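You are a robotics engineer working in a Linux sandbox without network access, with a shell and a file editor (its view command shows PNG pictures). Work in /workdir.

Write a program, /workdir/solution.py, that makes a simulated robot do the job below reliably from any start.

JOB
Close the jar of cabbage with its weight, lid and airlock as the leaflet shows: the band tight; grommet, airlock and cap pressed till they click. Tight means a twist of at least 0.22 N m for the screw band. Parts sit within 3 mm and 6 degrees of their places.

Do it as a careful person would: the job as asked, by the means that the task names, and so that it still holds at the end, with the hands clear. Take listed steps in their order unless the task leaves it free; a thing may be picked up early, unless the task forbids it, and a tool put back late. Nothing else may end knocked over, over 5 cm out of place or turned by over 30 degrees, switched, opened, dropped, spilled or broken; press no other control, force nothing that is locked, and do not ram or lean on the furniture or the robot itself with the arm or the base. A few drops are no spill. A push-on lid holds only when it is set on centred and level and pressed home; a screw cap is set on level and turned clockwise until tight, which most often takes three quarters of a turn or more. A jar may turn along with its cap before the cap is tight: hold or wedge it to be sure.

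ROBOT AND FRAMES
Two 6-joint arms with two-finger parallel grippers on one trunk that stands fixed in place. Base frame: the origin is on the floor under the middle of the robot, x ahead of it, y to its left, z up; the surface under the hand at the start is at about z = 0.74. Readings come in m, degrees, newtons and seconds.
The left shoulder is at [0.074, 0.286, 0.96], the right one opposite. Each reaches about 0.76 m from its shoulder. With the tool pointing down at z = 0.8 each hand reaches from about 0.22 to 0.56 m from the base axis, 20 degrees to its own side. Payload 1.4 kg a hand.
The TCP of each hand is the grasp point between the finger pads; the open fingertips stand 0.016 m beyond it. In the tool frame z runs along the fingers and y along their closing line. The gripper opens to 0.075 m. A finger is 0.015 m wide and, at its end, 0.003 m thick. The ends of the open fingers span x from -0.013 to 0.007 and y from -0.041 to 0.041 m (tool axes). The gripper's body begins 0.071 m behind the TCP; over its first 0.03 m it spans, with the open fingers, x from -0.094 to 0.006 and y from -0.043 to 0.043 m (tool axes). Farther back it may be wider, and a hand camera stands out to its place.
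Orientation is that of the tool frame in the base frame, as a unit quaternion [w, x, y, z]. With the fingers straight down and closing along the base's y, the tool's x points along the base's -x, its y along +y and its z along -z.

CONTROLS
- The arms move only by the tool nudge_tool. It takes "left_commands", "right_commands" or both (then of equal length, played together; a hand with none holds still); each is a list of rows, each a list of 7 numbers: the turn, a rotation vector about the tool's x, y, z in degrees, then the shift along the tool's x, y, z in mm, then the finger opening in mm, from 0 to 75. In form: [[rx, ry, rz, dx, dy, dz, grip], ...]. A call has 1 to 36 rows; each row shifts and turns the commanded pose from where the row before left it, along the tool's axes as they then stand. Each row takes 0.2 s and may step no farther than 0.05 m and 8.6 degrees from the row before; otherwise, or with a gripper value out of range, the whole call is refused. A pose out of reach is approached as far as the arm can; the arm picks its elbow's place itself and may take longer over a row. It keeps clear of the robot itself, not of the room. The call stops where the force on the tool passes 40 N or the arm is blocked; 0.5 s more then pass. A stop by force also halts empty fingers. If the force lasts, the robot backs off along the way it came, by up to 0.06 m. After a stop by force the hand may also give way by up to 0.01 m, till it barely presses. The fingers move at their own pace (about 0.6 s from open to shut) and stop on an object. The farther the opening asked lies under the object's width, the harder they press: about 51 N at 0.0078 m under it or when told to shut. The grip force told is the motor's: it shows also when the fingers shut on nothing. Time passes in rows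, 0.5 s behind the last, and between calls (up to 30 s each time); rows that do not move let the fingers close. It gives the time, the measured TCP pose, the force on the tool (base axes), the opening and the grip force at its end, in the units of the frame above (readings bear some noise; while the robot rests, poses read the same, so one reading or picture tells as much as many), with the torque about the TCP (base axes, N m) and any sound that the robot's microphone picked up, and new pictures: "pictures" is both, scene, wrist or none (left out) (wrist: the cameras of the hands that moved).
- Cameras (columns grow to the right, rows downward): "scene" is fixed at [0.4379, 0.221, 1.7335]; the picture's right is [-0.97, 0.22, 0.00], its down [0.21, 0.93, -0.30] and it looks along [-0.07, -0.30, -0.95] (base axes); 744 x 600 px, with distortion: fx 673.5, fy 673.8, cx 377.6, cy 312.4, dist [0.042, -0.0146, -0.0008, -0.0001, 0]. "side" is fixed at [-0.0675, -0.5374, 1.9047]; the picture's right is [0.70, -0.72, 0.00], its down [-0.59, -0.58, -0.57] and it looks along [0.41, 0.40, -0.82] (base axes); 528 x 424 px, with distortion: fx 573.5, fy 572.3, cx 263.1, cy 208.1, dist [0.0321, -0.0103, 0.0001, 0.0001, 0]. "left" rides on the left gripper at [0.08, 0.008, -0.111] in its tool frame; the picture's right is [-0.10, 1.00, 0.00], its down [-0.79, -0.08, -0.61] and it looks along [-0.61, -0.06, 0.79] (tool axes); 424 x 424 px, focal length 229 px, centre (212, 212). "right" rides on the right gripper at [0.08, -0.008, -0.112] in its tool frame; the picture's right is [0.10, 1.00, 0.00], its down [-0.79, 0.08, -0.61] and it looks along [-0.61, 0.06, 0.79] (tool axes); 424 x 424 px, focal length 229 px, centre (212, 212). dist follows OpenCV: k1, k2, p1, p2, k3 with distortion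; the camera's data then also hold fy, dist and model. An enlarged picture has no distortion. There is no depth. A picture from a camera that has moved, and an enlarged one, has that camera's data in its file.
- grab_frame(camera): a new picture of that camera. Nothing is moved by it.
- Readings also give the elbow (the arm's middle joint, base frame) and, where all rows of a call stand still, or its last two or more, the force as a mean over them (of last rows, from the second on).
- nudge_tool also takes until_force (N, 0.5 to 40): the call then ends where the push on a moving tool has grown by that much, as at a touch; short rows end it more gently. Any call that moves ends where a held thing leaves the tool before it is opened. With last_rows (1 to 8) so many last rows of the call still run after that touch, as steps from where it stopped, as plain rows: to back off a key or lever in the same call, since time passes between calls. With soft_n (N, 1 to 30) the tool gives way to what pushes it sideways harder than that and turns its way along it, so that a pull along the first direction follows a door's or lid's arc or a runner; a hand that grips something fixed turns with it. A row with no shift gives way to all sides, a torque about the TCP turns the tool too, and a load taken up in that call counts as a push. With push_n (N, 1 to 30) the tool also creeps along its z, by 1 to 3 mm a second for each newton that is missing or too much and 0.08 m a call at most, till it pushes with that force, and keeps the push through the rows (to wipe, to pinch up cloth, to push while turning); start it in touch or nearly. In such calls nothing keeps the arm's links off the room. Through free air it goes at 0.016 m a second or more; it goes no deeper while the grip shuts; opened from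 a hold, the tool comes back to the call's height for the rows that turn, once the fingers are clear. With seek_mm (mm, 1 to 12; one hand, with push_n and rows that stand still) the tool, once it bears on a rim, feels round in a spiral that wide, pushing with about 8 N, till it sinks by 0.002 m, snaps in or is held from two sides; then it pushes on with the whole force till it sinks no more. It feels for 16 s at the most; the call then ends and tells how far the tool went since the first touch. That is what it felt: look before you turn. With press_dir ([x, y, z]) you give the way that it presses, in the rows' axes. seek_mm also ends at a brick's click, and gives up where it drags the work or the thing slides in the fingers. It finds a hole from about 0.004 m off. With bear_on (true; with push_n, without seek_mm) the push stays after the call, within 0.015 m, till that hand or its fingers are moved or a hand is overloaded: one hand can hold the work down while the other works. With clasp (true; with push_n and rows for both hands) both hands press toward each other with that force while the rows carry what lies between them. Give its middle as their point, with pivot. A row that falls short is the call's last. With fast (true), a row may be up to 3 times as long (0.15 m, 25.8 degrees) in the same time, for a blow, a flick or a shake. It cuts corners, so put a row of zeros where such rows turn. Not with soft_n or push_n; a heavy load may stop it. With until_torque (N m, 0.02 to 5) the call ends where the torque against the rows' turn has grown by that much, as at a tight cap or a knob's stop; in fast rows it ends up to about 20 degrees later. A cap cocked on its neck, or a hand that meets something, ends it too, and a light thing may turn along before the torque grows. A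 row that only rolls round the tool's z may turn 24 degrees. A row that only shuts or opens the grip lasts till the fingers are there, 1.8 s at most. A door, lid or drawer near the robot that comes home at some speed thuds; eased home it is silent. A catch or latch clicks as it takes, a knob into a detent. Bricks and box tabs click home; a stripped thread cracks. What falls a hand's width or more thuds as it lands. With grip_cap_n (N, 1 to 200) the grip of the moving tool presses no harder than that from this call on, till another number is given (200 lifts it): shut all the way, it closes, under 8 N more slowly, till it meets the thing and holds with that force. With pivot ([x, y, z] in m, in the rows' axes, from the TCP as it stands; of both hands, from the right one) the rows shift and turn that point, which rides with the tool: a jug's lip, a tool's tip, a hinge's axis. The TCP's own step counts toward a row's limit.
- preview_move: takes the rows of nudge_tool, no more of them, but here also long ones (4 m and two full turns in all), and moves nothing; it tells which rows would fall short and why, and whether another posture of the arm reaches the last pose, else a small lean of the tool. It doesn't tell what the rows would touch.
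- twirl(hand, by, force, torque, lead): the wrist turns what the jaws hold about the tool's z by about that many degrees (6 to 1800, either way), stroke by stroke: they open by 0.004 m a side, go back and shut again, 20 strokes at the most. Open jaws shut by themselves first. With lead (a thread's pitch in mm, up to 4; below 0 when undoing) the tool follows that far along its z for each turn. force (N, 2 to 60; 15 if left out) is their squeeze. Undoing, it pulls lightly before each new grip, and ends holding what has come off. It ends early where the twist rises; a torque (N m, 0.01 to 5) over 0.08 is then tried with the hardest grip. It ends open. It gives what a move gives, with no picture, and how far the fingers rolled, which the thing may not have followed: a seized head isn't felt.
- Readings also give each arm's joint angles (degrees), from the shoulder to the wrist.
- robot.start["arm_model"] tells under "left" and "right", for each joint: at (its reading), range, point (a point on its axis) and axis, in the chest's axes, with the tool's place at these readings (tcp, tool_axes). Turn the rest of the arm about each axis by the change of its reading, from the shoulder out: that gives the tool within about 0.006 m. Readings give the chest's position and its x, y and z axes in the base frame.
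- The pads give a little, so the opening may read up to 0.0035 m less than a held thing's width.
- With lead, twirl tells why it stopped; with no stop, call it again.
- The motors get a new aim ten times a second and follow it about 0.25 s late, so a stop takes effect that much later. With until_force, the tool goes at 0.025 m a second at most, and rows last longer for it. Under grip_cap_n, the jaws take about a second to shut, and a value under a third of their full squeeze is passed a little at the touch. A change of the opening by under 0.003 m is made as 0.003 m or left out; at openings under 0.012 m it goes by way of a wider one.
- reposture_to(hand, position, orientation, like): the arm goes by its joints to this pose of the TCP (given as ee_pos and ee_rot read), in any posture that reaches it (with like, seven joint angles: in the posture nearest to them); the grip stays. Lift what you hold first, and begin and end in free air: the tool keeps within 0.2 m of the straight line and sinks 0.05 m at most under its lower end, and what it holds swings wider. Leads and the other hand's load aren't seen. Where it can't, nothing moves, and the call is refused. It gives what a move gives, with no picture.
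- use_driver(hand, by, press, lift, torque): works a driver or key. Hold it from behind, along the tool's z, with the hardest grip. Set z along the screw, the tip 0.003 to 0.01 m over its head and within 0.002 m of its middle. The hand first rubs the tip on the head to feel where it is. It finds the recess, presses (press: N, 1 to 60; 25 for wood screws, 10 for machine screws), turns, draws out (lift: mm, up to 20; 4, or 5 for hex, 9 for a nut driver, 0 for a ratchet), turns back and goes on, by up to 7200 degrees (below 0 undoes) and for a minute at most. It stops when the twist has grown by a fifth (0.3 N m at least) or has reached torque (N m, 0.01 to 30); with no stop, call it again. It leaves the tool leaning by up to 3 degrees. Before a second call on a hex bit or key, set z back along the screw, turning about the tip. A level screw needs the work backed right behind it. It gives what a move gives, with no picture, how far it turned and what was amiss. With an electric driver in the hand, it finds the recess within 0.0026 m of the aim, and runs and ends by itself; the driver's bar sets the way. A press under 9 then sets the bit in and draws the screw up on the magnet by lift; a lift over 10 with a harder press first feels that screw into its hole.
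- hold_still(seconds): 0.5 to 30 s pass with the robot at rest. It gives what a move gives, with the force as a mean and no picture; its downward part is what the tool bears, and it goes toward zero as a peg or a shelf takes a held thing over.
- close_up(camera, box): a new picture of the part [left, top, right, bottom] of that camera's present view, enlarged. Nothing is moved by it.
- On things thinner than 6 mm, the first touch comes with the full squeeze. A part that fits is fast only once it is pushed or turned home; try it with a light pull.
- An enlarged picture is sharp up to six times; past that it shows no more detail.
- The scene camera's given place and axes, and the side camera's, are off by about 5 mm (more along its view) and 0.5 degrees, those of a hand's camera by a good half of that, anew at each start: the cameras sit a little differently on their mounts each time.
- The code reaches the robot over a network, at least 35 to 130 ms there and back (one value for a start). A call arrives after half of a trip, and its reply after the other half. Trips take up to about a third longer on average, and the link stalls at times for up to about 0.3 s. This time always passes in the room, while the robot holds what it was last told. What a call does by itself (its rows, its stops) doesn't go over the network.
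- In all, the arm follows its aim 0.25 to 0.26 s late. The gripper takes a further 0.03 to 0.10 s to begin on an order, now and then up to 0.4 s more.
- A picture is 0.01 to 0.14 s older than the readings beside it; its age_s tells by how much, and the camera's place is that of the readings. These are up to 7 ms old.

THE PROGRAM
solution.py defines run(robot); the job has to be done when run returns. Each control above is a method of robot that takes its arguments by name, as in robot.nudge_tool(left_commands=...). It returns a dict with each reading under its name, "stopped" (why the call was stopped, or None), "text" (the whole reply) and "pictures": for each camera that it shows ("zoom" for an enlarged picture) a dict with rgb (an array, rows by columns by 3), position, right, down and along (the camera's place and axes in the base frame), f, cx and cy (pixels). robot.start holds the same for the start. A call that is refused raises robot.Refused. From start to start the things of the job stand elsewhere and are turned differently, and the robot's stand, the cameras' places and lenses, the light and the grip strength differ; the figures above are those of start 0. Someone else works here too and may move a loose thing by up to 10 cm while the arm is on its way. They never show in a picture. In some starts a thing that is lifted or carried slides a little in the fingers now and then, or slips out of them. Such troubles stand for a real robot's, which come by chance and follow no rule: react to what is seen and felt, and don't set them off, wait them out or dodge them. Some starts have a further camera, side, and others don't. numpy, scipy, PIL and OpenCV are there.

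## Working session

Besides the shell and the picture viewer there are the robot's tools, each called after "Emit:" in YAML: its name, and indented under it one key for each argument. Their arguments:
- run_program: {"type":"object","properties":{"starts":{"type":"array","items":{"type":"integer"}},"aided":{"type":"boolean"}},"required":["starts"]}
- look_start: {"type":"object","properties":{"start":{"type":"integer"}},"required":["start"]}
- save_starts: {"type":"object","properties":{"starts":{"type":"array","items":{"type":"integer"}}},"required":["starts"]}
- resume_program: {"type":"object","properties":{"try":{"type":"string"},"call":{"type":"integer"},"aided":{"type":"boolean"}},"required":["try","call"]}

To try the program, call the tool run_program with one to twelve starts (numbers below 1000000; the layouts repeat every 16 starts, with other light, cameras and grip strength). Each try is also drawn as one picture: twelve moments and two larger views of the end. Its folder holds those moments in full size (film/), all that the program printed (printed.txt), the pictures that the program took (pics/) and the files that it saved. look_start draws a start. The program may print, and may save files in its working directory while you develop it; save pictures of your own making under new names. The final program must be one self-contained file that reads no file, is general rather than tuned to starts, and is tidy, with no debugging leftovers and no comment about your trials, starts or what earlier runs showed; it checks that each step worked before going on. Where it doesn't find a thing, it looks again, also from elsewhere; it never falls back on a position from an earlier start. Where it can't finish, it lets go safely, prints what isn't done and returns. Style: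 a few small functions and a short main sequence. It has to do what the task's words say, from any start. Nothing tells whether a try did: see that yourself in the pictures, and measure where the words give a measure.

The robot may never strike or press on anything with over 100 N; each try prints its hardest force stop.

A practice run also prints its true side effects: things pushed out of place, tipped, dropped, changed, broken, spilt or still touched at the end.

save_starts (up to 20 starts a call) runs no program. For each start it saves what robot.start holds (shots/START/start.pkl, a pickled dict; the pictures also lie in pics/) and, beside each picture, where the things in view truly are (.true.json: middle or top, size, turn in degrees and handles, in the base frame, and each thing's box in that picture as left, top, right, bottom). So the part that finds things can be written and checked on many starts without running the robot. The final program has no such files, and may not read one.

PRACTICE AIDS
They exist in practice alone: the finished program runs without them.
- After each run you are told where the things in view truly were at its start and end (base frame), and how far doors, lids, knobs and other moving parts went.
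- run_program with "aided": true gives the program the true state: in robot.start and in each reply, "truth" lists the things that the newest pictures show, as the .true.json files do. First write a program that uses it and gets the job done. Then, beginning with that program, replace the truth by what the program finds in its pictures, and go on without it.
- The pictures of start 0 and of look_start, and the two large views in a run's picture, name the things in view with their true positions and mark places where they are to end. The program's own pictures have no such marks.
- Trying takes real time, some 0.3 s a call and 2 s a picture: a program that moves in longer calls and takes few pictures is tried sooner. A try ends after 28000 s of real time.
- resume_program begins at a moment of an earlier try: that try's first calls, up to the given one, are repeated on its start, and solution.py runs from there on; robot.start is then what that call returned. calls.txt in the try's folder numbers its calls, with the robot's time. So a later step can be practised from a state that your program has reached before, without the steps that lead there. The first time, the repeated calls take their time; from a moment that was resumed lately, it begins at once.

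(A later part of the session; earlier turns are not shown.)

```bash
cd /workdir; cat src/d_parts.py src/e_room.py
```

```text
# ---------------------------------------------------------------- the things of the job

SHAPES = {
    'jar': Turned([(0, 0, -1), (48, 0, 0), (48, 87, 0), (47, 95, 0), (43.8, 102.7, 0), (38.4, 109, 0), (32.4, 113.5, 0),
                   (26, 117.4, 0.8), (26, 162, 0.25), (22.3, 162, -1), (22.3, 137.7, -1), (21, 137.7, 0.6), (0, 137.7, 0)],
                  [(48, 0, 113), (28, 113, 158, 22.3), (26, 158, 162, 22.3)],
                  [(0, 0), (45, 0), (45, 90), (38, 106), (20.5, 117), (20.5, 137), (0, 137)]),
    'weight': Turned([(0, 0, 0), (18.6, 0, 0), (20.1, 0.6, 0), (21, 2, 0), (21, 9.3, 0), (20.1, 10.7, 0), (18.6, 11.2, 0),
                      (7, 11.2, 0.4), (7, 19.6, 0), (6.4, 20.8, 0), (5, 21.3, 0), (0, 21.3, 0)], [(21, 0, 11), (7, 11, 21)]),
    'ring': Turned([(19, 0, 0.7), (20.1, 0, 0.7), (21.5, 5, 0.3), (26, 5, 0.7), (26, 9, 0.7), (19, 9, 0.7)],
                   [(21.5, 0, 5, 19), (26, 5, 9, 19)]),
    'lid': Turned([(8, 0, 0.7), (17, 0, 0.7), (18, 5, 0.3), (26, 5, 0.7), (26, 6.9, 0.7), (12.5, 6.9, 0.5),
                   (12.5, 15.9, 0.7), (8, 15.9, 0.7)], [(18, 0, 5), (26, 5, 7), (12.5, 7, 16)]),
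    'band': Turned([(27.9, 0, 0.7), (30, 0, 0.7), (30, 17, 0), (29.1, 21, 0.7), (21.1, 21, 0.7), (21.1, 18, 0.7),
                    (27.5, 18, 0.1)], [(30, 0, 21)]),
    'grommet': Turned([(4.7, 0, 0.7), (6.25, 0, 0.7), (7.1, 2.9, 0), (7.1, 8, 0.3), (10.55, 8, 0.7), (10.55, 17, 0.7),
                       (5.85, 17, 0.7)], [(7, 0, 8), (10.5, 8, 17)]),
    'body': Turned([(0, 0, 0), (3.1, 0, 0.3), (4.4, 1.8, 0), (4.4, 14, 0.3), (12, 14, 0.6), (17, 20, 0.7), (17, 74, 0.5),
                    (14.2, 74, 0.5), (14.2, 20, -1), (3.9, 20, 0), (3.9, 53.4, 0), (2.8, 56, 0.8), (0, 56, 0)],
                   [(4.5, 0, 14), (14, 14, 17), (17, 17, 74)],
                   [(0, 0), (3.1, 0), (4.4, 1.8), (4.4, 14), (12, 14), (17, 20), (3.9, 20), (3.9, 53.4), (2.8, 56), (0, 56)]),
    'bell': Turned([(9, 0, 0.7), (11, 0, 0.7), (11, 30, 0), (10.85, 31.7, 0.3), (9.6, 32, 0), (0, 32, 0), (0, 30, 0),
                    (9, 30, 0)], [(11, 0, 32)]),
    'cap': Turned([(18.4, 0, 0.7), (20.5, 0, 0.7), (20.5, 11, 0), (20.3, 12.1, 0.7), (0, 12.1, 0), (0, 9, 0),
                   (17.5, 9, 0.2)], [(20.5, 0, 12)]),
    'lid board': Board(0.18), 'airlock board': Board(0.14), 'leaflet': Leaflet()}

PARTS = ['weight', 'ring', 'lid', 'band', 'grommet', 'body', 'bell', 'cap']
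BOARDS = ['lid board', 'airlock board']
RESTS = {'weight': [0, 143, 180], 'ring': [0, 180], 'lid': [0, 180], 'band': [0, 90, 180], 'grommet': [0, 63, 90, 180],
         'body': [0, 90, 180], 'bell': [0, 90, 180], 'cap': [0, 90, 180]}  # tilts at which they lie on the flat
WOOD = np.array([210, 183, 143])
COLOURS = {  # from shade to glare, in a light in which the boards look like WOOD
    'jar': [(70, 35, 52), (135, 70, 105), (200, 150, 178)],
    'weight': [(150, 135, 105), (205, 190, 155), (223, 207, 176), (232, 224, 208)],
    'ring': [(150, 65, 22), (205, 105, 45), (227, 143, 83), (228, 175, 135)],
    'lid': [(70, 68, 66), (140, 136, 130), (231, 226, 216), (250, 250, 250)],
    'band': [(80, 60, 18), (128, 98, 29), (200, 165, 70), (233, 221, 177)],
    'grommet': [(20, 18, 17), (45, 42, 40), (100, 94, 88)],
    'body': [(120, 128, 128), (166, 176, 173), (235, 235, 232)],
    'bell': [(35, 65, 100), (81, 131, 174), (125, 167, 192), (174, 195, 210)],
    'cap': [(130, 25, 20), (196, 59, 42), (225, 129, 119), (230, 175, 168)],
    'leaflet': [(150, 148, 142), (235, 231, 222)],
    **dict.fromkeys(BOARDS, [(70, 52, 32), (150, 125, 90), WOOD, (226, 206, 175)])}


# ---------------------------------------------------------------- what stands where

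class Room(dict):
    """The known poses of the things, by name."""

    def gap(self, P):
        """How far points are from the table, the things on it and the robot's stand."""
        gap = np.minimum(P[..., 2] - TABLE, box_gap(P - [0, 0, 0.6], np.array([0.14, 0.45, 0.31])))
        for name, T in self.items():
            near = norm(P - T[:3, 3]) < SHAPES[name].size + 0.07
            gap[near] = np.minimum(gap[near], SHAPES[name].gap(carry(np.linalg.inv(T), P[near])))
        return gap

    def without(self, name):
        return Room({other: T for other, T in self.items() if other != name})

    def ground(self):
        return Room({name: self[name] for name in BOARDS if name in self})

    def fixtures(self):
        """The room without the parts that lie about."""
        return Room({name: T for name, T in self.items() if name not in PARTS or name in self.stacked()})

    def level(self, P):
        """The height of the table or board under points; a board's brink counts as table."""
        level = np.full(P.shape[:-1], TABLE)
        for name, T in self.ground().items():
            level[np.abs(carry(np.linalg.inv(T), P)[..., :2]).max(-1) < SHAPES[name].half[0] - 4 * MM] += Board.height
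        return level

    def stacked(self):
        """The names of the jar and of the parts on it."""
        return [name for name, T in self.items() if name == 'jar' or name in PARTS and T[2, 3] > TABLE + 0.12
                and norm((T - self['jar'])[:2, 3]) < 0.03]

    def stack(self):
        """The jar with the parts on it as one shape, and its pose, which is at the top one's middle."""
        names = self.stacked()
        top = frame(p=np.r_[self['jar'][:2, 3], max(TABLE + 0.15, *(self[name][2, 3] for name in names))])
        return Stack([(SHAPES[name], np.linalg.inv(top) @ self[name]) for name in names]), top

    def props(self, name, T):
        """How many other things a part touches, the table counted in."""
        P = carry(T, SHAPES[name].hull)
        gaps = [SHAPES[other].gap(carry(np.linalg.inv(S), P)) for other, S in self.items() if other != name]
        return sum(gap.min() < 4 * MM for gap in gaps + [P[:, 2] - TABLE])

    def rested(self, name, T, eye):
        """The pose, moved along the line of sight till the thing lies on the table or on a board."""
        shape, down = SHAPES[name], unit(T[:3, 3] - eye)
        if name not in PARTS:
            return shifted(T, down * (TABLE + shape.height / 2 - T[2, 3]) / down[2])
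        hull = shape.hull
        if name in ('grommet', 'body') and T[2, 2] > 0.98 and self.level(T[None, :3, 3]) > TABLE:
            hull = hull[norm(hull[:, :2]) > shape.bulk[0, 0] + MM]
        steps = np.arange(-0.04, 0.04, 0.25 * MM)
        P = carry(T, hull) + steps[:, None, None] * down
        free = (P[..., 2] > self.level(P)).all(1)
        landings = steps[:-1][free[:-1] & ~free[1:]]
        return shifted(T, down * min(landings, key=abs, default=0))


def silhouette(view, X):
    mask = np.zeros(view.rgb.shape[:2], np.uint8)
    return cv2.fillConvexPoly(mask, cv2.convexHull(np.clip(view.pixel(X), -9999, 9999).astype(np.int32)), 1) > 0


def balance(view, room):
    """The gains that make the boards in view look like WOOD."""
    tops = [silhouette(view, carry(room[b], SHAPES[b].hull)) for b in BOARDS if b in room]
    pixels = view.rgb[np.any(tops, 0) & (likeness(view.rgb, COLOURS[BOARDS[0]], 0.08) > 0.3)] if tops else []
    return WOOD / np.median(pixels, 0) if len(pixels) > 300 else np.ones(3)


def plain(view, region, tolerance):
    """How near each pixel is to the commonest colour of a region, in light or shade."""
    return likeness(view.rgb, np.median(view.rgb[region], 0) * np.array([[0.3], [1.1]]), tolerance)


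def spots(view, room, name):
    """Points on the table where the colour of a thing stands out, the likeliest first."""
    shape, far = SHAPES[name], 0.9 if name == 'leaflet' else 0.78
    area = silhouette(view, np.array([[x, y, TABLE] for x in (0.15, far) for y in (-0.6, 0.6)]))
    if not area.any():
        return
    background = plain(view, area, 0.04)
    _, labels, sizes, _ = cv2.connectedComponentsWithStats(cv2.erode(np.uint8(background > 0.4), np.ones((3, 3))))
    large = np.isin(labels, 1 + np.flatnonzero(sizes[1:, 4] > 0.2 * sizes[1:, 4].max(initial=0)))
    if large.any():
        area &= cv2.fillConvexPoly(np.zeros(area.shape, np.uint8), cv2.convexHull(cv2.findNonZero(np.uint8(large))), 1) > 0
    for other, T in room.items():
        covered = silhouette(view, carry(T, SHAPES[other].hull * 1.08))
        if other in BOARDS and name not in BOARDS and covered.any():
            background = np.maximum(background, plain(view, covered, 0.025) * cv2.dilate(np.uint8(covered), np.ones((7, 7))))
        elif other != name:
            area &= ~covered
    width = (0.04 if name == 'jar' else shape.size) * view.scale(np.array([0.45, 0, TABLE]))
    score = area * likeness(view.rgb, COLOURS[name], 0.045 if name in PARTS else 0.07) * (1 - background)
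    score = cv2.GaussianBlur(np.float32(score), (0, 0), 0.45 * width)
    while score.max() > 0.06:
        u = np.unravel_index(score.argmax(), score.shape)[::-1]
        yield view.at_height(np.array(u, float), TABLE + (0.018 if name in PARTS else shape.height / 2))
        cv2.circle(score, tuple(map(int, u)), int(1.5 * width), 0, -1)


def attitudes(name):
    """The orientations in which a thing may be found."""
    if name not in PARTS:
        return rot(np.outer({'jar': [0], 'leaflet': np.arange(-60, 61, 2)}.get(name, np.arange(0, 90, 2)), UP) * RAD)
    tilts = np.linspace(0, np.pi, 2 * int(np.clip(SHAPES[name].size / 0.0035, 5, 10)) + 1)
    axes = [np.sin(t) * heading(az) + np.cos(t) * UP for t in tilts
            for az in np.linspace(0, 2 * np.pi, 1 + int(2 * len(tilts) * np.sin(t)), endpoint=False)]
    return posed(np.zeros(3), np.array(axes))[:, :3, :3]


def end_evidence(view, T):
    """How well the end of the bell that a view shows suits a pose, -1 to 1: only the closed end is evenly shaded."""
    facing = unit(view.eye - T[:3, 3]) @ T[:3, 2]
    X = carry(T, np.concatenate([r * MM * heading(np.arange(16) * np.pi / 8) for r in (2, 4.5, 7)]))
    X += np.sign(facing) * T[:3, 2] * SHAPES['bell'].height / 2
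    if abs(facing) < 0.35 or hidden(X, view.eye, view.screens).mean() > 0.1:
        return 0.0
    low, high = np.percentile(cv2.remap(view.rgb, np.float32(view.pixel(X))[None], None, cv2.INTER_LINEAR).mean(2) + 5, [10, 90])
    return np.sign(facing) * np.clip((0.45 - np.log(high / low)) / 0.2, -1, 1)


def polish(views, room, name, poses):
    """Fits a resting part to views that show it at these poses, and marks down poses in which it would hardly stay.

    The share is that of the last view."""
    shape, T = SHAPES[name], poses[0]
    poses = [room.rested(name, S, view.eye) for view, S in zip(views, poses)]
    views, T = [view.showing(S, poses[0]) for view, S in zip(views, poses)], poses[0]
    if abs(T[2, 2]) < 0.999:
        T = fit(views, shape, T, belief(0.006, 0.2, axis=T[:3, 2]), slack=2 * MM).pose
    axis, sway, tilt = T[:3, 2], 0.1, angle(T[:3, 2], UP) / RAD
    rest = min(RESTS[name], key=lambda r: abs(r - tilt))
    if abs(rest - tilt) < 13:
        axis, sway = unit(axis * [1, 1, 0]) * np.sin(rest * RAD) + UP * np.cos(rest * RAD), 0.02 if rest % 180 else 0.005
    T = room.rested(name, posed(T[:3, 3], axis), views[0].eye)
    prior = belief([0.01, 0.01, 0.001], sway, axis=axis)
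    matches = [fit([view], shape, sweep(view, shape, [T], 2.5 * MM, 0.2)[0], prior, slack=0.8 * MM) for view in views]
    match = matches[0]
    if len(views) > 1:
        match = fit([view.showing(m.pose, match.pose) for view, m in zip(views, matches)], shape, match.pose, prior, slack=0.8 * MM)
    if sway < 0.1:
        odds = 0.9 if rest > 90 else 1.0
    else:
        odds = 0.8 if room.props(name, match.pose) > 1 else 0.4
    ends = sum(end_evidence(view, m.pose) * m.share for view, m in zip(views, matches) if name == 'bell')
    return Match(match.pose, matches[-1].share, match.evidence - (1 - odds) * abs(match.evidence) + 1.2 * ends)


def recognise(views, room, name, spot):
    """The poses of a thing near a spot that suit the views, the best first."""
    shape = SHAPES[name]
    for view in views:
        if name == 'leaflet':
            view.rgb = cv2.morphologyEx(view.rgb, cv2.MORPH_CLOSE, np.ones((9, 9)))
        if name not in ('body', 'jar'):
            view.favour(COLOURS[name])
    scores, found = zip(*[slide(view, shape, frame(attitudes(name), spot), min(0.9 * shape.size, 0.15)) for view in views])
    options = np.swapaxes(found, 0, 1)[np.argsort(-np.sum(scores, 0))]
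    tried = [poses for poses in options if abs(poses[0, 2, 2]) > 0.999 and name in PARTS]
    for poses in options[:80]:
        if len(tried) < (14 if name in PARTS else 4) and all(norm(difference(poses[0], S[0]) * np.repeat([250, 3], 3)) > 1 for S in tried):
            tried.append(poses)
    if name in PARTS:
        matches = [polish(views, room, name, poses) for poses in tried]
    else:
        prior = belief([0.02, 0.02, 0.015 if name in BOARDS else 1e-3], 1e-4, 1e-4 if name == 'jar' else 0.1)
        matches = [fit(views, shape, room.rested(name, poses[0], views[0].eye), prior, slack=shape.step) for poses in tried]
    return sorted(matches, key=lambda match: -match.evidence)


class Camera:
    """A fixed camera, with what is known of the error in its place and of its colour cast."""

    def __init__(self, robot, name):
        self.robot, self.name, self.wide = robot, name, View(robot.start['pictures'][name])
        self.told, self.shift, self.gains = self.wide.camera, np.zeros(3), np.ones(3)

    def place(self, told=None):
        return shifted(self.told, self.shift)

    def screens(self):
        return []

    def sees(self, point):
        self.wide.camera = self.place()
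        return self.wide.box(point, 0.03) is not None

    def look(self, centre=None, radius=None):
        """A picture of a ball of space, or of all that the camera sees."""
        self.wide.camera = self.place()
        box = [0, 0, *self.wide.extent.tolist()] if centre is None else self.wide.box(centre, radius)
        if box is None:
            raise Failed(f'the place is out of the {self.name} camera\'s sight')
        view = View(self.robot.close_up(camera=self.name, box=box)['pictures']['zoom'], self.gains)
        view.camera = self.place(view.camera)
        view.screens = self.screens()
        return view

    def look_at(self, room, name, margin=8 * MM):
        """A picture of one thing (of the jar, its upper end), with the others as screens."""
        centre, radius = room[name][:3, 3], SHAPES[name].size + margin
        if name == 'jar':
            centre, radius = centre + 0.045 * UP, 0.055 + margin
        view = self.look(centre, radius)
        view.screens += [(SHAPES[other], T) for other, T in room.items() if other not in (name, 'leaflet')
                         and norm(np.cross(T[:3, 3] - centre, unit(view.eye - centre))) < radius + SHAPES[other].size]
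        return view
```

```bash
cd /workdir; cat src/f_arm.py src/g_plan.py
```

```text
# ---------------------------------------------------------------- moving an arm

Load = namedtuple('Load', 'name pose width opening')  # a held part, its pose in the tool frame, and its grasp


def hand_balls(opening):
    """Balls (x, y, z, radius) in the tool frame that enclose the gripper and its camera, with a margin."""
    balls = []
    for z in (16, 12, 8, 3, -3, -10, -19, -30, -42, -56):
        back, thick = Fingers.section(z)
        balls += [(x, s * (opening / 2 / MM + y), z, (16 - z) / 16) for s in (1, -1) for y in (0, thick)
                  for x in np.linspace(back, 6, 3 + int(-back / 14))]
    balls += [(x, y, -86, 22) for x in (-82, -57, -32, -7) for y in (-32, 0, 32)]
    balls += [(-44, 0, -120, 42), (-44, 0, -160, 42), (20, 0, -128, 16), (55, 0, -125, 16), (92, 0, -122, 26)]
    return np.array(balls) * MM


class Arm(Camera):
    """One arm with its camera: where it is told to be, where it truly is, and what it holds."""

    def __init__(self, robot, side):
        super().__init__(robot, side)
        self.side, self.other, self.clicks = side, None, 0
        self.note(robot.start)
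        self.aim, self.meant, self.grip, self.load = self.joints, self.joints, self.width, None
        self.offsets, self.lead, self.sightings = np.zeros(6), np.zeros(6), []
        self.mount = self.told_mount = np.linalg.inv(fk(side, self.joints)) @ self.told

    def note(self, reply):
        self.reply, self.width = reply, reply[self.side + '_width']
        self.joints = ik(self.side, read_pose(reply, self.side))
        self.clicks += any(sound in (reply.get('heard') or '') for sound in ('snap', 'click'))

    @property
    def gripping(self):
        return self.reply[self.side + '_grip_force'] > 3 and self.width > MM

    def pose(self, q=None):
        """The true pose of the tool when the joints read q."""
        return shifted(fk(self.side, (self.joints if q is None else q) + self.offsets), self.shift)

    @property
    def goal(self):
        """Where the command means the tool to be."""
        return self.pose(self.meant)

    def solve(self, T):
        return ik(self.side, shifted(T, -self.shift)) - self.offsets

    def balls(self, q):
        """Centres and radii of balls that enclose the arm, the hand and its load."""
        *joints, tool = chain(self.side, q + self.offsets)
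        hand, load = hand_balls(self.grip), self.load
        if load:
            hand = np.r_[hand, np.pad(carry(load.pose, SHAPES[load.name].hull[::2]), ((0, 0), (0, 1)))]
        elbow, wrist, knuckle = (F[..., None, :3, 3] for F in joints[2:5])
        links = [elbow + np.linspace(0, 1, 5)[:, None] * (wrist - elbow), knuckle]
        return np.concatenate([carry(tool, hand[:, :3]), *links], -2) + self.shift, np.r_[hand[:, 3], [0.05] * 6]

    def clearance(self, room, q):
        """The least gap between the arm in the postures q and all around it."""
        centres, radii = self.balls(q)
        theirs, their_radii = self.other.balls(self.other.joints)
        distance, nearest = cKDTree(theirs).query(centres, distance_upper_bound=0.17)
        return (np.minimum(room.gap(centres), distance - np.r_[their_radii, 0][nearest] - 0.025) - radii).min(-1)

    def play(self, path, pace=30 * MM, **options):
        """Runs the command through these postures, pace a row at most. Tells whether it got to the end."""
        aims = [self.aim]
        for q in path:
            poses = fk(self.side, np.linspace(aims[-1], q, 9))
            step = 8 * np.abs([difference(A, B) for A, B in zip(poses, poses[1:])]).max(0)
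            aims += list(np.linspace(aims[-1], q, 2 + int(max(norm(step[:3]) / pace, norm(step[3:]) / min(0.12, 6 * pace))))[1:])
        poses = fk(self.side, np.array(aims))
        steps = np.linalg.inv(poses[:-1]) @ poses[1:]
        rows = np.c_[rotvec(steps[:, :3, :3]) / RAD, steps[:, :3, 3] / MM, np.full(len(steps), np.clip(self.grip / MM, 0, 75))]
        for first in range(0, len(rows), 36):
            self.note(self.robot.nudge_tool(**{self.side + '_commands': rows[first:first + 36].tolist()}, **options))
            if self.reply['stopped'] or 'now the measured one' in self.reply['text']:
                self.aim, self.meant, self.lead = self.joints, self.joints, np.zeros(6)
                return False
        self.aim, self.meant = aims[-1], aims[-1] - self.lead
        return True

    def move(self, path, pace=30 * MM, **options):
        if not self.play(path, pace, **options):
            raise Failed(f'the {self.side} arm was stopped: {self.reply["stopped"] or "out of reach"}')

    def glide(self, T, pace=8 * MM, **options):
        """Moves the tool straight to T."""
        path = self.solve(between(self.goal, T, np.linspace(0, 1, 2 + int(norm(difference(T, self.goal)[:3]) / pace))[1:]))
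        self.move(np.clip(path + self.lead, *(LIMITS + [RAD, -RAD]).T), 1.5 * pace, **options)

    def settle(self, T, tolerance=0.8 * MM, tries=10):
        """Brings the tool to T through free air, against the joints' friction and sag."""
        self.glide(T)
        for _ in range(tries):
            if norm(difference(T, self.pose()) * [1, 1, 0.7, 0.03, 0.03, 0.03]) < tolerance:
                break
            self.correct(difference(T, self.pose()))
            self.glide(T)

    def correct(self, error):
        """Lets the command lead the goal by this much more, sparing the shoulder, which sticks the most."""
        J, weights = jacobian(self.side, self.joints), np.repeat([1, 0.01], 3)
        step = np.linalg.solve(J.T * weights @ J + np.diag([0, 0.01, 0, 0, 0, 0]) + 1e-5 * np.eye(6), J.T * weights @ error)
        self.lead = np.clip(self.lead + step, -3 * RAD, 3 * RAD)

    def bear(self, poses, force, point, ahead=0.0):
        """Runs the tool through poses, but at its present height less ahead, pressing down at a point by its joints' springs."""
        path = []
        for T in poses:
            T = shifted(T, UP * ((self.pose() - T)[2, 3] - ahead))
            q, wrench = self.solve(T), -force * np.r_[UP, np.cross(point - T[:3, 3], UP)]
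            path.append(q + self.lead + jacobian(self.side, q + self.offsets).T @ wrench / STIFFNESS)
        return self.play(path, 12 * MM)

    def keep_over(self, T, gain):
        self.correct(gain * difference(T, self.pose()) * [1, 1, 0, 0.5, 0.5, 0.5])

    def relax(self):
        self.play([self.joints + self.lead], 10 * MM)

    def set_grip(self, opening, force=None):
        self.grip = opening
        self.move([self.aim], **({'grip_cap_n': force} if force else {}))

    def detours(self, q):
        """The posture q, postures above and behind it, and a tucked one."""
        T = self.pose(q)
        ways = self.solve(np.array([shifted(T, up * UP - back * T[:3, 2]) for up, back in
                                    ((0.05, 0), (0.11, 0), (0, 0.06), (0.07, 0.06), (0.18, 0.04), (0.25, 0.1))]))
        return [q, *ways[leeway(ways) > 2 * RAD], np.r_[q[0], np.radians([-15, 85, 70, 0, 0])]]

    def travel(self, room, goal):
        """Goes to a posture by the shortest way that keeps well clear of everything."""
        stops = [self.detours(self.joints), self.detours(goal)]
        ends = np.array([self.joints, goal])
        tight = self.clearance(room, ends)

        @cache
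        def berth(a, b):
            """The widest berth that a leg keeps, allowing for its ends being near to things."""
            postures = np.linspace(a, b, 2 + int(np.abs(np.subtract(a, b)).max() / (2 * RAD)))
            gaps, away = self.clearance(room, postures), norm(self.pose(postures)[:, None, :3, 3] - self.pose(ends)[:, :3, 3])
            return np.maximum(gaps, ((gaps[:, None] - tight + 0.15 * abs(tight) + MM) / (7 * away + 1e-6)).max(1)).min()

        ways = sorted(([ends[0], a, b, goal] for a, b in product(*stops)),
                      key=lambda way: norm(np.diff(way, axis=0) * [2, 2, 2, 1, 1, 0.5]).sum())
        for wanted, way in product((0.035, 0.015, 0.005), ways):
            if all(berth(tuple(a), tuple(b)) > wanted for a, b in zip(way, way[1:])):
                self.lead = np.zeros(6)
                self.move(np.repeat(way[1:], 2, 0)[:-1])
                if np.abs(self.joints - self.aim).max() > 2 * RAD:
                    self.aim = self.joints
                    self.move([goal])
                return
        raise Failed(f'the {self.side} arm has no clear way')

    def park(self, room):
        """Gets out of the way and out of the cameras' sight; a load stays over the table."""
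        rest = np.radians([25, 5, 95, 70, 0, 0] if self.load else [80, -15, 95, 70, 0, 0]) * [SIDES[self.side], 1, 1, 1, 1, 1]
        if np.abs(self.joints - rest).max() > 3 * RAD:
            self.travel(room, rest)

    def vantages(self, room, point, dips, distances):
        """Postures from which the hand's camera sees a point, and its lines of sight."""
        az, dip, distance = (v.ravel() for v in np.meshgrid(np.arange(-120, 121, 10) * RAD, np.radians(dips), distances))
        sights = heading(az) * np.cos(dip)[:, None] - UP * np.sin(dip)[:, None]
        R = leaning(az, 68 * RAD - dip)
        q = self.solve(frame(R, point - distance[:, None] * sights - R @ self.mount[:3, 3]))
        good = np.flatnonzero(leeway(q) > 5 * RAD)
        good = good[self.clearance(room, q[good]) > 0.02] if len(good) else good
        return q[good], sights[good]

    def place(self, told=None):
        if told is not None:
            self.joints = ik(self.side, told @ np.linalg.inv(self.told_mount))
        return self.pose() @ self.mount

    def screens(self):
        return [(Fingers(arm.width), arm.pose()) for arm in (self, self.other)]

    def find_fingers(self):
        """Corrects the camera's place on the hand by the outline of the fingers."""
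        self.set_grip(0.04)
        view = self.look(self.pose()[:3, 3], 0.04)
        T, fingers, view.screens = self.pose(), Fingers(self.width), []
        tried = sweep(view, fingers, [shifted(T, view.R[:, 2] * d * MM) for d in (-6, -3, 0, 3, 6)], 0.01)
        match = max((fit([view], fingers, S, belief(0.005, 1e-4)) for S in tried), key=lambda m: m.evidence)
        if match.share > 0.4:
            self.mount = shifted(self.mount, (T - match.pose)[:3, 3] @ T[:3, :3])

    def find_itself(self, room):
        """Corrects the arm's pose by the boards that its camera sees from near by."""
        if self.sightings:
            self.calibrate()
        view, count = self.look().favour(COLOURS[BOARDS[0]]), len(self.sightings)
        view.screens += [(SHAPES[name], T) for name, T in room.items() if name in PARTS + ['jar']]
        doubt = 0.07 if not count else 0.03 if count < 3 else 0.01
        for name, T in room.ground().items():
            board, sight = SHAPES[name], T[:3, 3] - view.eye
            if norm(sight) < 0.5 and unit(sight)[2] < -0.4 and view.outline(board, T)[-1] > 0.45:
                turns = [turned(T, UP * a * doubt, T[:3, 3]) for a in np.linspace(-2, 2, 9)]
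                tried = sweep(view, board, [shifted(S, view.R[:, 2] * d * doubt) for S in turns for d in (-0.3, 0, 0.3)], doubt)
                prior = belief(0.4 * doubt, 1.5 * doubt, 1.5 * doubt)
                match = max((fit([view], board, S, prior, slack=4 * MM) for S in tried[:3]), key=lambda m: m.evidence)
                match = fit([view], board, match.pose, prior)
                if match.share > 0.7:
                    self.sightings.append((self.joints, np.linalg.inv(self.pose()) @ match.pose, T))
        if len(self.sightings) > count:
            self.calibrate()
            view.camera = self.place()
            self.gains = self.gains * balance(view, room)

    def calibrate(self):
        """Fits joint offsets and a shift to the sightings, those from postures like the present one counting most."""
        q, seen, true = map(np.array, zip(*self.sightings))
        spread = np.outer(0.4 + norm(q - self.joints), [2 * MM, 2 * MM, 1.2 * MM, 0.004, 0.004, 0.008])

        def misfit(x):
            T = shifted(fk(self.side, q + x[:6]), x[6:]) @ seen
            errors = np.c_[(T - true)[:, :3, 3], rotvec(T[:, :3, :3] @ np.swapaxes(true[:, :3, :3], 1, 2))]
            return np.r_[(errors / spread).ravel(), x / np.r_[np.radians([1.5, 1.5, 1.5, 5, 5, 5]), [0.02] * 3]]

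        x = least_squares(misfit, np.r_[self.offsets, self.shift], loss='soft_l1').x
        self.offsets, self.shift = x[:6], x[6:]


# ---------------------------------------------------------------- choosing a grasp

# walls that the pads can meet (mm): from which height to which, how far off the axis their middle is, and how wide they are
Wall = namedtuple('Wall', 'low high offset width')
WALLS = {'weight': [Wall(12, 21, 0, 14), Wall(1, 10, 0, 42)], 'ring': [Wall(5, 9, 22.5, 7), Wall(5, 9, -22.5, 7)],
         'lid': [Wall(7, 16, 0, 25), Wall(5, 7, 0, 52)], 'band': [Wall(0, 20, 0, 60)],
         'grommet': [Wall(8, 17, 0, 21), Wall(2, 8, 0, 14)], 'body': [Wall(20, 74, 0, 34), Wall(2, 13, 0, 9)],
         'bell': [Wall(0, 31, 0, 22)], 'cap': [Wall(0, 12, 0, 41)]}
SQUEEZE = {'weight': 25, 'ring': 15, 'lid': 25, 'band': 25, 'grommet': 15, 'body': 15, 'bell': 10, 'cap': 15}  # N

# what a part sits on, and the heights of its foot above that one's foot (mm):
# at the first touch, from which on it may be let go, at which it is let go, and when home
Seat = namedtuple('Seat', 'base touch entered release home')
SEATS = {'weight': Seat('jar', 162, 152, 141, 137.7), 'ring': Seat('jar', 162, 160.5, 159.5, 157),
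         'lid': Seat('ring', 9, 6.5, 4, 4), 'band': Seat('jar', 168, 159, 155, 150), 'grommet': Seat('lid', 16, 12.5, 9.5, 8),
         'body': Seat('grommet', 17, 9, 5, 3), 'bell': Seat('body', 74, 64, 54, 27), 'cap': Seat('body', 74, 70.5, 67.5, 66)}

Grasps = namedtuple('Grasps', 'poses width opening merit')  # tool poses in a part's frame, by way of holding and by spin
Move = namedtuple('Move', 'value arm width opening pick place')  # place: where the part goes, None for its seat
FAIR = 1.0  # a move of this value is worth no rest on the way


def mouth(room, name):
    return carry(room[name], UP * SHAPES[name].height / 2)


def seat_pose(room, name, height):
    """The pose of a part whose foot stands this many mm above the foot of its base."""
    base = SEATS[name].base
    return frame(p=mouth(room, base) + UP * (height * MM - SHAPES[base].height + SHAPES[name].height / 2))


def backed(T, distance):
    return shifted(T, -distance * T[..., :3, 2])


def spun(G):
    """Tool poses in a part's frame, spun about its axis."""
    return frame(rot(np.outer(np.arange(0, 360, 12) * RAD, UP))) @ G[..., None, :, :]


@cache
def grasps(name):
    """The ways to hold a part; their merit grows with the length of wall that lies well within the pads."""
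    shape, ways = SHAPES[name], []
    for wall in WALLS[name]:
        opening = min(wall.width + (10 if wall.width < 15 else 14), 75) * MM
        balls, line = hand_balls(opening), np.arange(wall.low + 0.25, wall.high, 0.5)[:, None] * UP * MM - UP * shape.height / 2
        for lean, height, depth in product(np.arange(-144, 145, 6) * RAD, np.linspace(0.1, 0.9, 3 + len(line) // 40), (2, 4, 7, 12)):
            R = leaning(0.0, lean)
            G = frame(R, line[int(height * len(line))] + R @ [-np.clip(6 * lean, -2, 3), wall.offset, depth - 16] * MM)
            x, _, z = carry(np.linalg.inv(G), line).T / MM
            cover = 0.5 * np.clip(np.min([7.5 - x, 0.55 * (16 - z), 0.7 * (x - Fingers.section(z)[0]) + 1.5], 0), 0, 4).sum()
            if cover > 2.5 and min((shape.gap(carry(backed(G, d), balls[:, :3])) - balls[:, 3]).min() for d in (0, 0.01, 0.02)) > MM:
                ways.append((G, wall.width * MM, opening, 0.5 * np.log(min(cover, 60) / 20) - np.interp(abs(lean / RAD - 15), [0, 45, 150], [0, 0.7, 1.2])))
    G, width, opening, merit = map(np.array, zip(*ways))
    return Grasps(spun(G), width, opening, merit - merit.max())


def rate(arms, room, ways, T, wanted=True):
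    """How well each arm can take a part at T or leave it there, by way and by spin; -inf where it can't."""
    poses, values = T @ ways.poses, np.full((len(arms), *ways.poses.shape[:2]), -np.inf)
    for width, opening in set(zip(ways.width, ways.opening)):
        wide, shut = hand_balls(opening), hand_balls(width)
        lowest = (poses[..., 2, :] @ np.c_[wide[:, :3], np.ones(len(wide))].T - wide[:, 3]).min(-1)
        tried = np.nonzero(((ways.width == width) & wanted)[:, None] & (lowest > TABLE) & (poses[..., 2, 2] < 0.2))
        tool = poses[tried]
        stops = np.array([tool, backed(tool, 0.025), backed(tool, 0.06), shifted(tool, 0.04 * UP)])
        postures = np.array([arm.solve(stops) for arm in arms])
        free = leeway(postures).min(1)
        gap = np.where(free.max(0) > 2 * RAD, 3 * MM, 0)
        for stop, hand in zip([*stops, tool, tool], [wide[::5], wide[::2], wide[::2], shut[::2], shut[:40], wide]):
            alive = gap > 0.5 * MM
            gap[alive] = np.minimum(gap[alive], (room.gap(carry(stop[alive], hand[:, :3])) - hand[:, 3]).min(-1))
        wrist = 0.5 * postures[:, 0, :, 4] ** 2 + 0.15 * postures[:, 0, :, 5] ** 2
        values[:, tried[0], tried[1]] = np.where((gap > 0.5 * MM) & (free > 2 * RAD),
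                                                 0.3 * gap / MM + 3 * np.minimum(free, 0.15) - wrist, -np.inf)
    return values


def rate_seat(arms, room, ways, name):
    """As rate; a grasp counts less the nearer the seat comes to the rim of the hand's picture."""
    below = np.linalg.inv(ways.poses[:, 0] @ arms[0].mount) @ np.r_[0, 0, -SHAPES[name].height / 2 - 0.01, 1]
    aside = angle(unit(below[:, :3]), UP) / RAD
    values = rate(arms, room, ways, seat_pose(room, name, SEATS[name].release), aside < 34)
    return values - 0.06 * np.maximum(aside - 18, 0)[:, None]


def free_spots(room):
    """Places with room around them: the best on the table to either side, and the best on the lid board."""
    P = np.array([(x, y, 0) for x in np.arange(0.32, 0.53, 0.02) for y in np.arange(-0.4, 0.41, 0.02)])
    P[:, 2] = room.level(P)
    P = P[(room.level(P[:, None] + 0.04 * heading(np.arange(8) * np.pi / 4)) == P[:, 2:]).all(1)]
    free = np.min([SHAPES[name].gap(carry(np.linalg.inv(T), P + 0.02 * UP)) * (0.6 if name in ('jar', 'leaflet') else 1)
                   for name, T in room.items() if name != 'lid board'], 0)
    score = np.minimum(free, 0.08) - 0.15 * np.abs(P[:, 0] - 0.39) - 0.08 * np.abs(np.abs(P[:, 1]) - 0.15)
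    raised, left = P[:, 2] > TABLE, P[:, 1] > room['jar'][1, 3]
    zones = [zone & (free > 0.03) for zone in (raised, ~raised & left, ~raised & ~left)]
    return [P[zone][score[zone].argmax()] for zone in zones if zone.any()]


def rests(room, name):
    """Poses in which a part can be set down."""
    axes = [UP] * (name != 'body') + list(heading(np.arange(8) * np.pi / 4)) * (90 in RESTS[name])
    poses = [posed(spot, axis) for spot in free_spots(room) for axis in axes]
    return [shifted(T, UP * (T[2, 3] - carry(T, SHAPES[name].hull)[:, 2].min())) for T in poses]


def best_move(arms, ways, here, there, place=None):
    value = here.max(2) + there.max(2) + ways.merit
    a, w = np.unravel_index(value.argmax(), value.shape)
    return Move(value[a, w], arms[a], ways.width[w], ways.opening[w], ways.poses[w, here[a, w].argmax()], place)


def plan(arms, room, name):
    """The first move of the best way to take a part to its seat, with up to two rests on the way."""
    ways, others = grasps(name), room.without(name)
    here, seat = rate(arms, others, ways, room[name]), rate_seat(arms, others, ways, name)
    move = best_move(arms, ways, here, seat)
    if move.value < FAIR:
        places = rests(others, name)
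        tables = [rate(arms, others, ways, T) for T in places]
        worth = [best_move(arms, ways, table, seat).value for table in tables]
        for table, T, value in zip(tables, places, worth):
            onward = max(min(best_move(arms, ways, table, further).value, v) for further, v in zip(tables, worth))
            first = best_move(arms, ways, here, table, T)
            value = min(first.value + 0.5, max(value, onward - 0.7)) + 0.1 * first.value - 0.9
            move = max(move, first._replace(value=value), key=lambda m: m.value)
    if move.value == -np.inf:
        raise Failed(f'no way to grasp the {name}')
    return move
```

```bash
cd /workdir; cat src/h_find.py src/i_handle.py
```

```text
# ---------------------------------------------------------------- finding the things

class Cell:
    """The robot's arms and fixed cameras, and what they know of the room."""

    def __init__(self, robot):
        self.arms, self.room = [Arm(robot, side) for side in SIDES], Room()
        self.arms[0].other, self.arms[1].other = self.arms[::-1]
        self.cameras = [Camera(robot, name) for name in ('scene', 'side') if name in robot.start['pictures']]
        self.scene = self.cameras[0]

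    def park(self):
        for arm in sorted(self.arms, key=lambda arm: arm.load is not None):
            arm.park(self.room)


def candidates(camera, room, name, overview):
    """The poses of a thing at the spots where its colour shows, the best first."""
    matches = []
    for spot in islice(spots(overview, room, name), 5):
        if camera.sees(spot) and all(norm(spot - m.pose[:3, 3]) > 1.3 * SHAPES[name].size or m.share < 0.5 for m in matches):
            matches.append(recognise([camera.look(spot, max(0.06, 1.3 * SHAPES[name].size))], room, name, spot)[0])
            if matches[-1].share > 0.7 or name in ('leaflet', 'jar'):
                break
    return [match.pose for match in sorted(matches, key=lambda match: -match.evidence) if match.share > 0.25]


def find(cell, name, overview):
    """The pose of a large thing, by the scene camera or else by another."""
    for camera in cell.cameras:
        for T in candidates(camera, cell.room, name, overview if camera is cell.scene else camera.look()):
            return T
    raise Failed(f'the {name} was not found')


def survey(cell):
    """Finds the boards, by them the scene camera's errors, and then all the other things."""
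    room, scene = cell.room, cell.scene
    cell.park()
    overview = scene.look()
    for name in BOARDS:
        room[name] = find(cell, name, overview)
    sight = np.mean([unit(room[name][:3, 3] - overview.eye) for name in BOARDS], 0)
    scene.gains = balance(overview, room)
    scene.shift = sight / sight[2] * np.average([TABLE + Board.height / 2 - room[name][2, 3] for name in BOARDS], weights=[2, 1])
    overview = scene.look()
    for name in BOARDS:
        room[name] = room.rested(name, shifted(room[name], scene.shift), overview.eye)
    for name in ('leaflet', 'jar'):
        room[name] = find(cell, name, overview)
    for name in ('cap', 'bell', 'ring', 'band', 'lid', 'weight', 'body', 'grommet'):
        room.update({name: T for T in candidates(scene, room, name, overview)[:1]})


def warm_up(arm, room):
    """Finds the errors of an arm's readings by looking at the boards from several postures."""
    arm.find_fingers()
    near, far = sorted(room.ground().values(), key=lambda T: -T[1, 3] * SIDES[arm.side])
    for board, dip, distance, swing in ((near, 55, 0.38, 0), (near, 40, 0.3, 35), (far, 45, 0.34, 0), (near, 55, 0.28, -25)):
        postures, sights = arm.vantages(room, board[:3, 3], dip + np.array([-10, 0, 10]), [distance, distance + 0.05])
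        if len(postures):
            wish = rot(swing * RAD * UP) @ unit((board[:3, 3] - shoulder(arm.side)) * [1, 1, 0]) - UP * np.tan(dip * RAD)
            arm.travel(room, postures[np.argmax(sights @ wish)])
            arm.find_itself(room)
    arm.park(room)


def match_jar(camera, room, spot, reach):
    """The jar, with what is on it, near a spot."""
    stack, T = room.stack()
    T = shifted(T, (spot - T[:3, 3]) * [1, 1, 0])
    view = camera.look(T[:3, 3] - 0.04 * UP, 0.115)
    seen = view.at_height(view.pixel(sweep(view, stack, [T], reach)[0][:3, 3]), T[2, 3])
    return fit([view], stack, frame(p=seen), belief([0.02, 0.02, 1e-3], 1e-4), slack=2 * MM)


def follow_jar(cell):
    """Looks whether the jar stands where it did, and finds it again if it does not."""
    room = cell.room
    names, T = room.stacked(), room.stack()[1]
    match = match_jar(cell.scene, room, T[:3, 3], 0.012)
    for camera, enough in zip(cell.cameras, (0.48, 0.35)):
        if match.share < enough:
            others = [match_jar(camera, room, spot, 0.04) for spot in islice(spots(camera.look(), room.ground(), 'jar'), 2)]
            match = max([match, *others], key=lambda m: m.evidence)
    if match.share < 0.3:
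        raise Failed('the jar was not found')
    room.update({name: shifted(room[name], (match.pose - T)[:3, 3] * [1, 1, 0]) for name in names})


def take_stock(cell):
    """Clears the cameras' sight and looks whether the jar or a board has been moved."""
    room = cell.room
    cell.park()
    follow_jar(cell)
    overview = cell.scene.look()
    overview.screens = [(SHAPES[name], room[name]) for name in room.stacked()]
    for name in BOARDS:
        if judge(overview, SHAPES[name], room[name])[0] < 0.4:
            room[name] = room.rested(name, find(cell, name, overview), overview.eye)


def look_closely(cell, name, views):
    """A picture of a part from near by, from a side that the other views don't show."""
    room, options = cell.room, []
    point = room[name][:3, 3]
    seen_from = unit(point - np.array([view.eye for view in views]))
    for arm in cell.arms:
        postures, sights = arm.vantages(room, point, [30, 42, 55], [0.2, 0.25])
        rays = point - sights[:, None] * np.arange(0.03, 0.2, 0.01)[:, None]
        unhindered = np.minimum(room.without(name).gap(rays).min(1) / SHAPES[name].size, 0.8)
        value = 2 * unhindered - (sights @ seen_from.T).max(1) - 3 * norm((arm.pose(postures) @ arm.mount)[:, :3, 3] - point)
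        value += 0.7 * np.abs(sights @ room[name][:3, 2]) * (name == 'bell')
        options += [(v, arm, q) for v, q in zip(value - 0.4 * postures[:, 4] ** 2 - abs(point[1] - shoulder(arm.side)[1]), postures)]
    if not options:
        raise Failed(f'no hand gets near the {name}')
    _, arm, q = max(options, key=lambda option: option[0])
    arm.other.park(room)
    arm.travel(room, q)
    arm.find_itself(room)
    return arm.look_at(room, name, 0.025)


def examine(cell, name):
    """Looks at a part from more and more sides till it is clear how it lies; tells whether it is there at all."""
    room = cell.room
    cell.park()
    views = [cell.scene.look_at(room, name, 0.025)]
    for _ in range(3):
        views.append(look_closely(cell, name, views))
        best, *others = recognise(views, room, name, room[name][:3, 3])
        if best.share < (0.42 if name == 'body' else 0.55):
            return False
        room[name] = best.pose
        if all(m.evidence < best.evidence - MARGIN for m in others if angle(m.pose[:3, 2], best.pose[:3, 2]) > 25 * RAD):
            break
    return True


def guesses(cell, name):
    """Where a part may be: where it was, then wherever the fixed cameras and the hands' cameras show its colour."""
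    room = cell.room
    if name in room:
        yield room[name]
    for camera in cell.cameras:
        cell.park()
        yield from candidates(camera, room.fixtures(), name, camera.look())[:3]
    for arm, y in product(cell.arms, (0.35, 0.1)):
        postures, sights = arm.vantages(room, np.array([0.45, y * SIDES[arm.side], TABLE]), [55, 65], [0.38, 0.44])
        if len(postures):
            arm.other.park(room)
            arm.travel(room, postures[sights[:, 0].argmax()])
            yield from candidates(arm, room.fixtures(), name, arm.look())[:2]


def locate(cell, name):
    for T in guesses(cell, name):
        cell.room[name] = T
        if examine(cell, name):
            return
        del cell.room[name]
    raise Failed(f'the {name} was not found')


MARGIN = 1.5


# ---------------------------------------------------------------- looking at the jar's top

def with_load(room, arm):
    return Room(room, **{arm.load.name: arm.pose() @ arm.load.pose}) if arm.load else room


def watch(arm, room, point):
    """Puts an arm's camera where it sees a point from the side of the other one's."""
    theirs = unit((point - arm.other.place()[:3, 3]) * [1, 1, 0])
    arm.grip = 0.075
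    postures, sights = arm.vantages(room, point, [10, 20, 30], [0.24, 0.28, 0.33, 0.38])
    if not len(postures):
        raise Failed(f'the {arm.side} arm finds no place to watch from')
    distances = norm((arm.pose(postures) @ arm.mount)[:, :3, 3] - point)
    cost = (sights @ theirs) ** 2 + 2 * distances + 0.2 * postures[:, 4] ** 2 + np.abs(sights[:, 2] + 0.34)
    arm.travel(room, postures[cost.argmin()])


def register(arm, room, reach, top):
    """A picture of the jar from its neck up to the height top, by which the arm's position is corrected."""
    (stack, T), low = room.stack(), TABLE + 0.125
    view = arm.look(np.r_[T[:2, 3], (low + top) / 2], max(0.055, (top - low) / 2 + 0.008) + 0.5 * reach)
    view.screens += [(SHAPES[a.load.name], a.pose() @ a.load.pose) for a in (arm, arm.other) if a.load]
    tried = sweep(view, stack, [shifted(T, unit(T[:3, 3] - view.eye) * d * reach) for d in (-0.6, -0.3, 0, 0.3, 0.6)], reach, 0.3)
    match = fit([view], stack, tried[0], belief(0.005, 0.01))
    if match.share < 0.42:
        raise Failed('the jar is not seen where it was')
    arm.shift = arm.shift + (T - match.pose)[:3, 3]
    view.camera = arm.place()
    return view


def measure(views, room, name, reach, turns=(np.zeros(3),)):
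    """The pose of a part on or over the jar that lies within reach of where it is thought to be."""
    shape, T = SHAPES[name], room[name]
    for view in views:
        view.screens = [s for s in view.screens if isinstance(s[0], Fingers)]
        view.screens += [(SHAPES[other], room[other]) for other in room.stacked() if other != name]
    if reach < 2 * MM:
        return fit(views, shape, T, belief([reach, reach, 0.3 * reach], 0.01, axis=T[:3, 2]), slack=MM)
    for view in views * 2:
        T = sweep(view, shape, [turned(T, turn, T[:3, 3]) for turn in turns], reach, 0.25)[0]
    T = fit(views, shape, T, belief(reach, 0.1, axis=T[:3, 2]), slack=2 * MM).pose
    return fit(views, shape, T, belief(reach, 0.1, axis=T[:3, 2]), slack=0.7 * MM)


def off_seat(room, name):
    """How far a part is beside its seat (mm), how high its foot is (mm), and its tilt (degrees)."""
    offset = (room[name] - seat_pose(room, name, 0))[:3, 3] / MM
    return norm(offset[:2]), offset[2], angle(room[name][:3, 2], UP) / RAD


def seated(room, name):
    """Whether a part is in its seat, though perhaps not yet pressed or screwed home."""
    if name not in room.stacked():
        return False
    (aside, height, tilt), seat = off_seat(room, name), SEATS[name]
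    return aside < 3 and tilt < 6 and seat.home - 3 < height < min(seat.entered, seat.home + 9)


def inspect(cell, name, height, reach):
    """Measures how a part sits on the jar, both hands' cameras being in place; forgets it if it isn't there."""
    room = cell.room
    room[name] = seat_pose(room, name, height)
    views = [register(arm, room, reach, room.stack()[1][2, 3] + 0.03) for arm in cell.arms]
    turns = np.r_[[[0, 0, 0]], 0.2 * heading(np.arange(6) * np.pi / 3)]
    match = max((measure(views, room, name, r, t) for r, t in ((2 * MM, turns[:1]), (10 * MM, turns))), key=lambda m: m.evidence)
    room[name] = match.pose
    if match.share < 0.4:
        del room[name]
        raise Failed(f'the {name} is not seen on the jar')


def gather(cell):
    """Brings both hands' cameras to the jar's top."""
    for arm in cell.arms:
        watch(arm, cell.room, cell.room.stack()[1][:3, 3])


# ---------------------------------------------------------------- taking a part and putting it down

def nearest_spin(T, G, tool):
    """The tool pose with the grasp G on a part at T, spun about the part's axis so as to be nearest to a given one."""
    M = G[:3, :3] @ tool[:3, :3].T @ T[:3, :3]
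    return T @ frame(rot(UP * np.arctan2(M[0, 1] - M[1, 0], M[0, 0] + M[1, 1]))) @ G


def aim_at(arm, room, name):
    """Corrects the arm's pose and the part's by pictures from the hand."""
    if name in room.stacked():
        return register(arm, room, 0.018, mouth(room, name)[2] + 0.01)
    arm.find_itself(room)
    view, shape = arm.look_at(room, name, 0.02), SHAPES[name]
    T = room.rested(name, sweep(view, shape, [room[name]], 0.015, 0.3)[0], view.eye)
    match = fit([view], shape, T, belief([0.005, 0.005, 0.002], 0.02, axis=T[:3, 2]))
    if match.share < 0.45:
        raise Failed(f'the {name} is not where it was')
    room[name] = match.pose


def reach_for(room, name, move):
    """Puts the open fingers around a part; gives the tool's pose."""
    arm, tool = move.arm, room[name] @ move.pick
    arm.other.park(room)
    arm.grip = move.opening
    arm.travel(room, arm.solve(backed(tool, 0.06)))
    aim_at(arm, room, name)
    tool = nearest_spin(room[name], move.pick, tool)
    arm.settle(backed(tool, 0.025), 1.5 * MM)
    arm.settle(backed(tool, 0.003), 1.5 * MM)
    arm.settle(tool, tries=4)
    return tool


def take(room, name, move):
    arm, tool = move.arm, reach_for(room, name, move)
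    arm.set_grip(max(move.width - 0.005, 0), SQUEEZE[name])
    arm.move([arm.aim] * 2)
    if not arm.gripping or arm.width > move.width + 0.003:
        arm.set_grip(move.opening)
        raise Failed(f'the fingers did not get the {name}')
    arm.load = Load(name, np.linalg.inv(move.pick), move.width, move.opening)
    del room[name]
    arm.glide(shifted(tool, 0.04 * UP))


def held_way(arm):
    return Grasps(spun(np.linalg.inv(arm.load.pose))[None], np.array([arm.load.width]), np.array([arm.load.opening]), None)


def lower(arm, T, guided=0.0):
    """Lowers the tool to T, or till a light push moves it no farther; the last stretch may be guided. Gives what is left."""
    force, left = 0, (arm.pose() - T)[2, 3]
    while left > 0.5 * MM and force < 6:
        if not arm.bear([T], force, (arm.pose() @ arm.load.pose)[:3, 3], min(left, 3 * MM)):
            raise Failed(f'the {arm.load.name} could not be lowered')
        before, left = left, (arm.pose() - T)[2, 3]
        arm.keep_over(T, 0.5 if left > guided else 0.15)
        force += before - left < MM
    arm.relax()
    return left


def let_go(arm, room):
    load, arm.load = arm.load, None
    room[load.name] = arm.pose() @ load.pose
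    arm.set_grip(load.opening)
    arm.glide(backed(arm.goal, 0.04))


def set_down(arm, room, places):
    """Sets the held part down in the handiest of some poses."""
    way = held_way(arm)
    values = np.array([rate([arm], room, way, T)[0, 0] for T in places])
    if not np.isfinite(values).any():
        raise Failed(f'there is no place to set the {arm.load.name} down')
    place, spin = np.unravel_index(values.argmax(), values.shape)
    tool = places[place] @ way.poses[0, spin]
    arm.travel(room, arm.solve(shifted(tool, 0.04 * UP)))
    arm.find_itself(room)
    arm.settle(shifted(tool, 0.008 * UP), 1.5 * MM)
    lower(arm, shifted(tool, -0.002 * UP), 0.005)
    let_go(arm, room)


# ---------------------------------------------------------------- bringing a part to its seat

def sight(arm, room, reach):
    """Measures where the held part is with respect to its seat."""
    name, base = arm.load.name, SEATS[arm.load.name].base
    views = [register(a, room, reach, mouth(with_load(room, arm), name)[2]) for a in (arm, arm.other)]
    if base != 'jar':
        room[base] = measure(views, with_load(room, arm), base, MM).pose
    match = measure(views, with_load(room, arm), name, reach, np.outer([0, -0.12, 0.12, -0.25, 0.25], arm.pose()[:3, 1]))
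    if match.share < 0.45:
        raise Failed(f'the {name} is not seen in the fingers')
    arm.load = arm.load._replace(pose=np.linalg.inv(arm.pose()) @ match.pose)


def over(arm, room, height):
    """The tool pose at which the held part is upright over its seat, its foot at this height."""
    return nearest_spin(seat_pose(room, arm.load.name, height), np.linalg.inv(arm.load.pose), arm.goal)


def line_up(arm, room):
    """Brings the held part over its seat, and the other hand's camera beside it."""
    name, way = arm.load.name, held_way(arm)
    tool = seat_pose(room, name, SEATS[name].touch + 15) @ way.poses[0, rate_seat([arm], room, way, name).argmax()]
    arm.travel(room, arm.solve(tool))
    register(arm, room, 0.018, mouth(with_load(room, arm), name)[2])
    watch(arm.other, with_load(room, arm), mouth(room, SEATS[name].base))
    sight(arm, room, 0.018)
    arm.settle(over(arm, room, SEATS[name].touch + 10), 1.5 * MM)


def centre(arm, room):
    for _ in range(6):
        arm.settle(over(arm, room, SEATS[arm.load.name].touch + 5), 0.7 * MM)
        sight(arm, room, 0.005)
        error = difference(over(arm, room, 0), arm.pose())
        if norm(error[:2]) < 0.7 * MM and norm(error[3:5]) < 1.5 * RAD:
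            return


def insert(arm, room):
    """Lowers the held part into its seat and lets it go there."""
    name, seat = arm.load.name, SEATS[arm.load.name]
    for _ in range(3):
        centre(arm, room)
        left = lower(arm, over(arm, room, seat.release), (seat.touch - seat.release) * MM)
        if seat.release + left / MM < seat.entered:
            return let_go(arm, room)
        arm.glide(over(arm, room, seat.touch + 10))
    raise Failed(f'the {name} does not go in')
```

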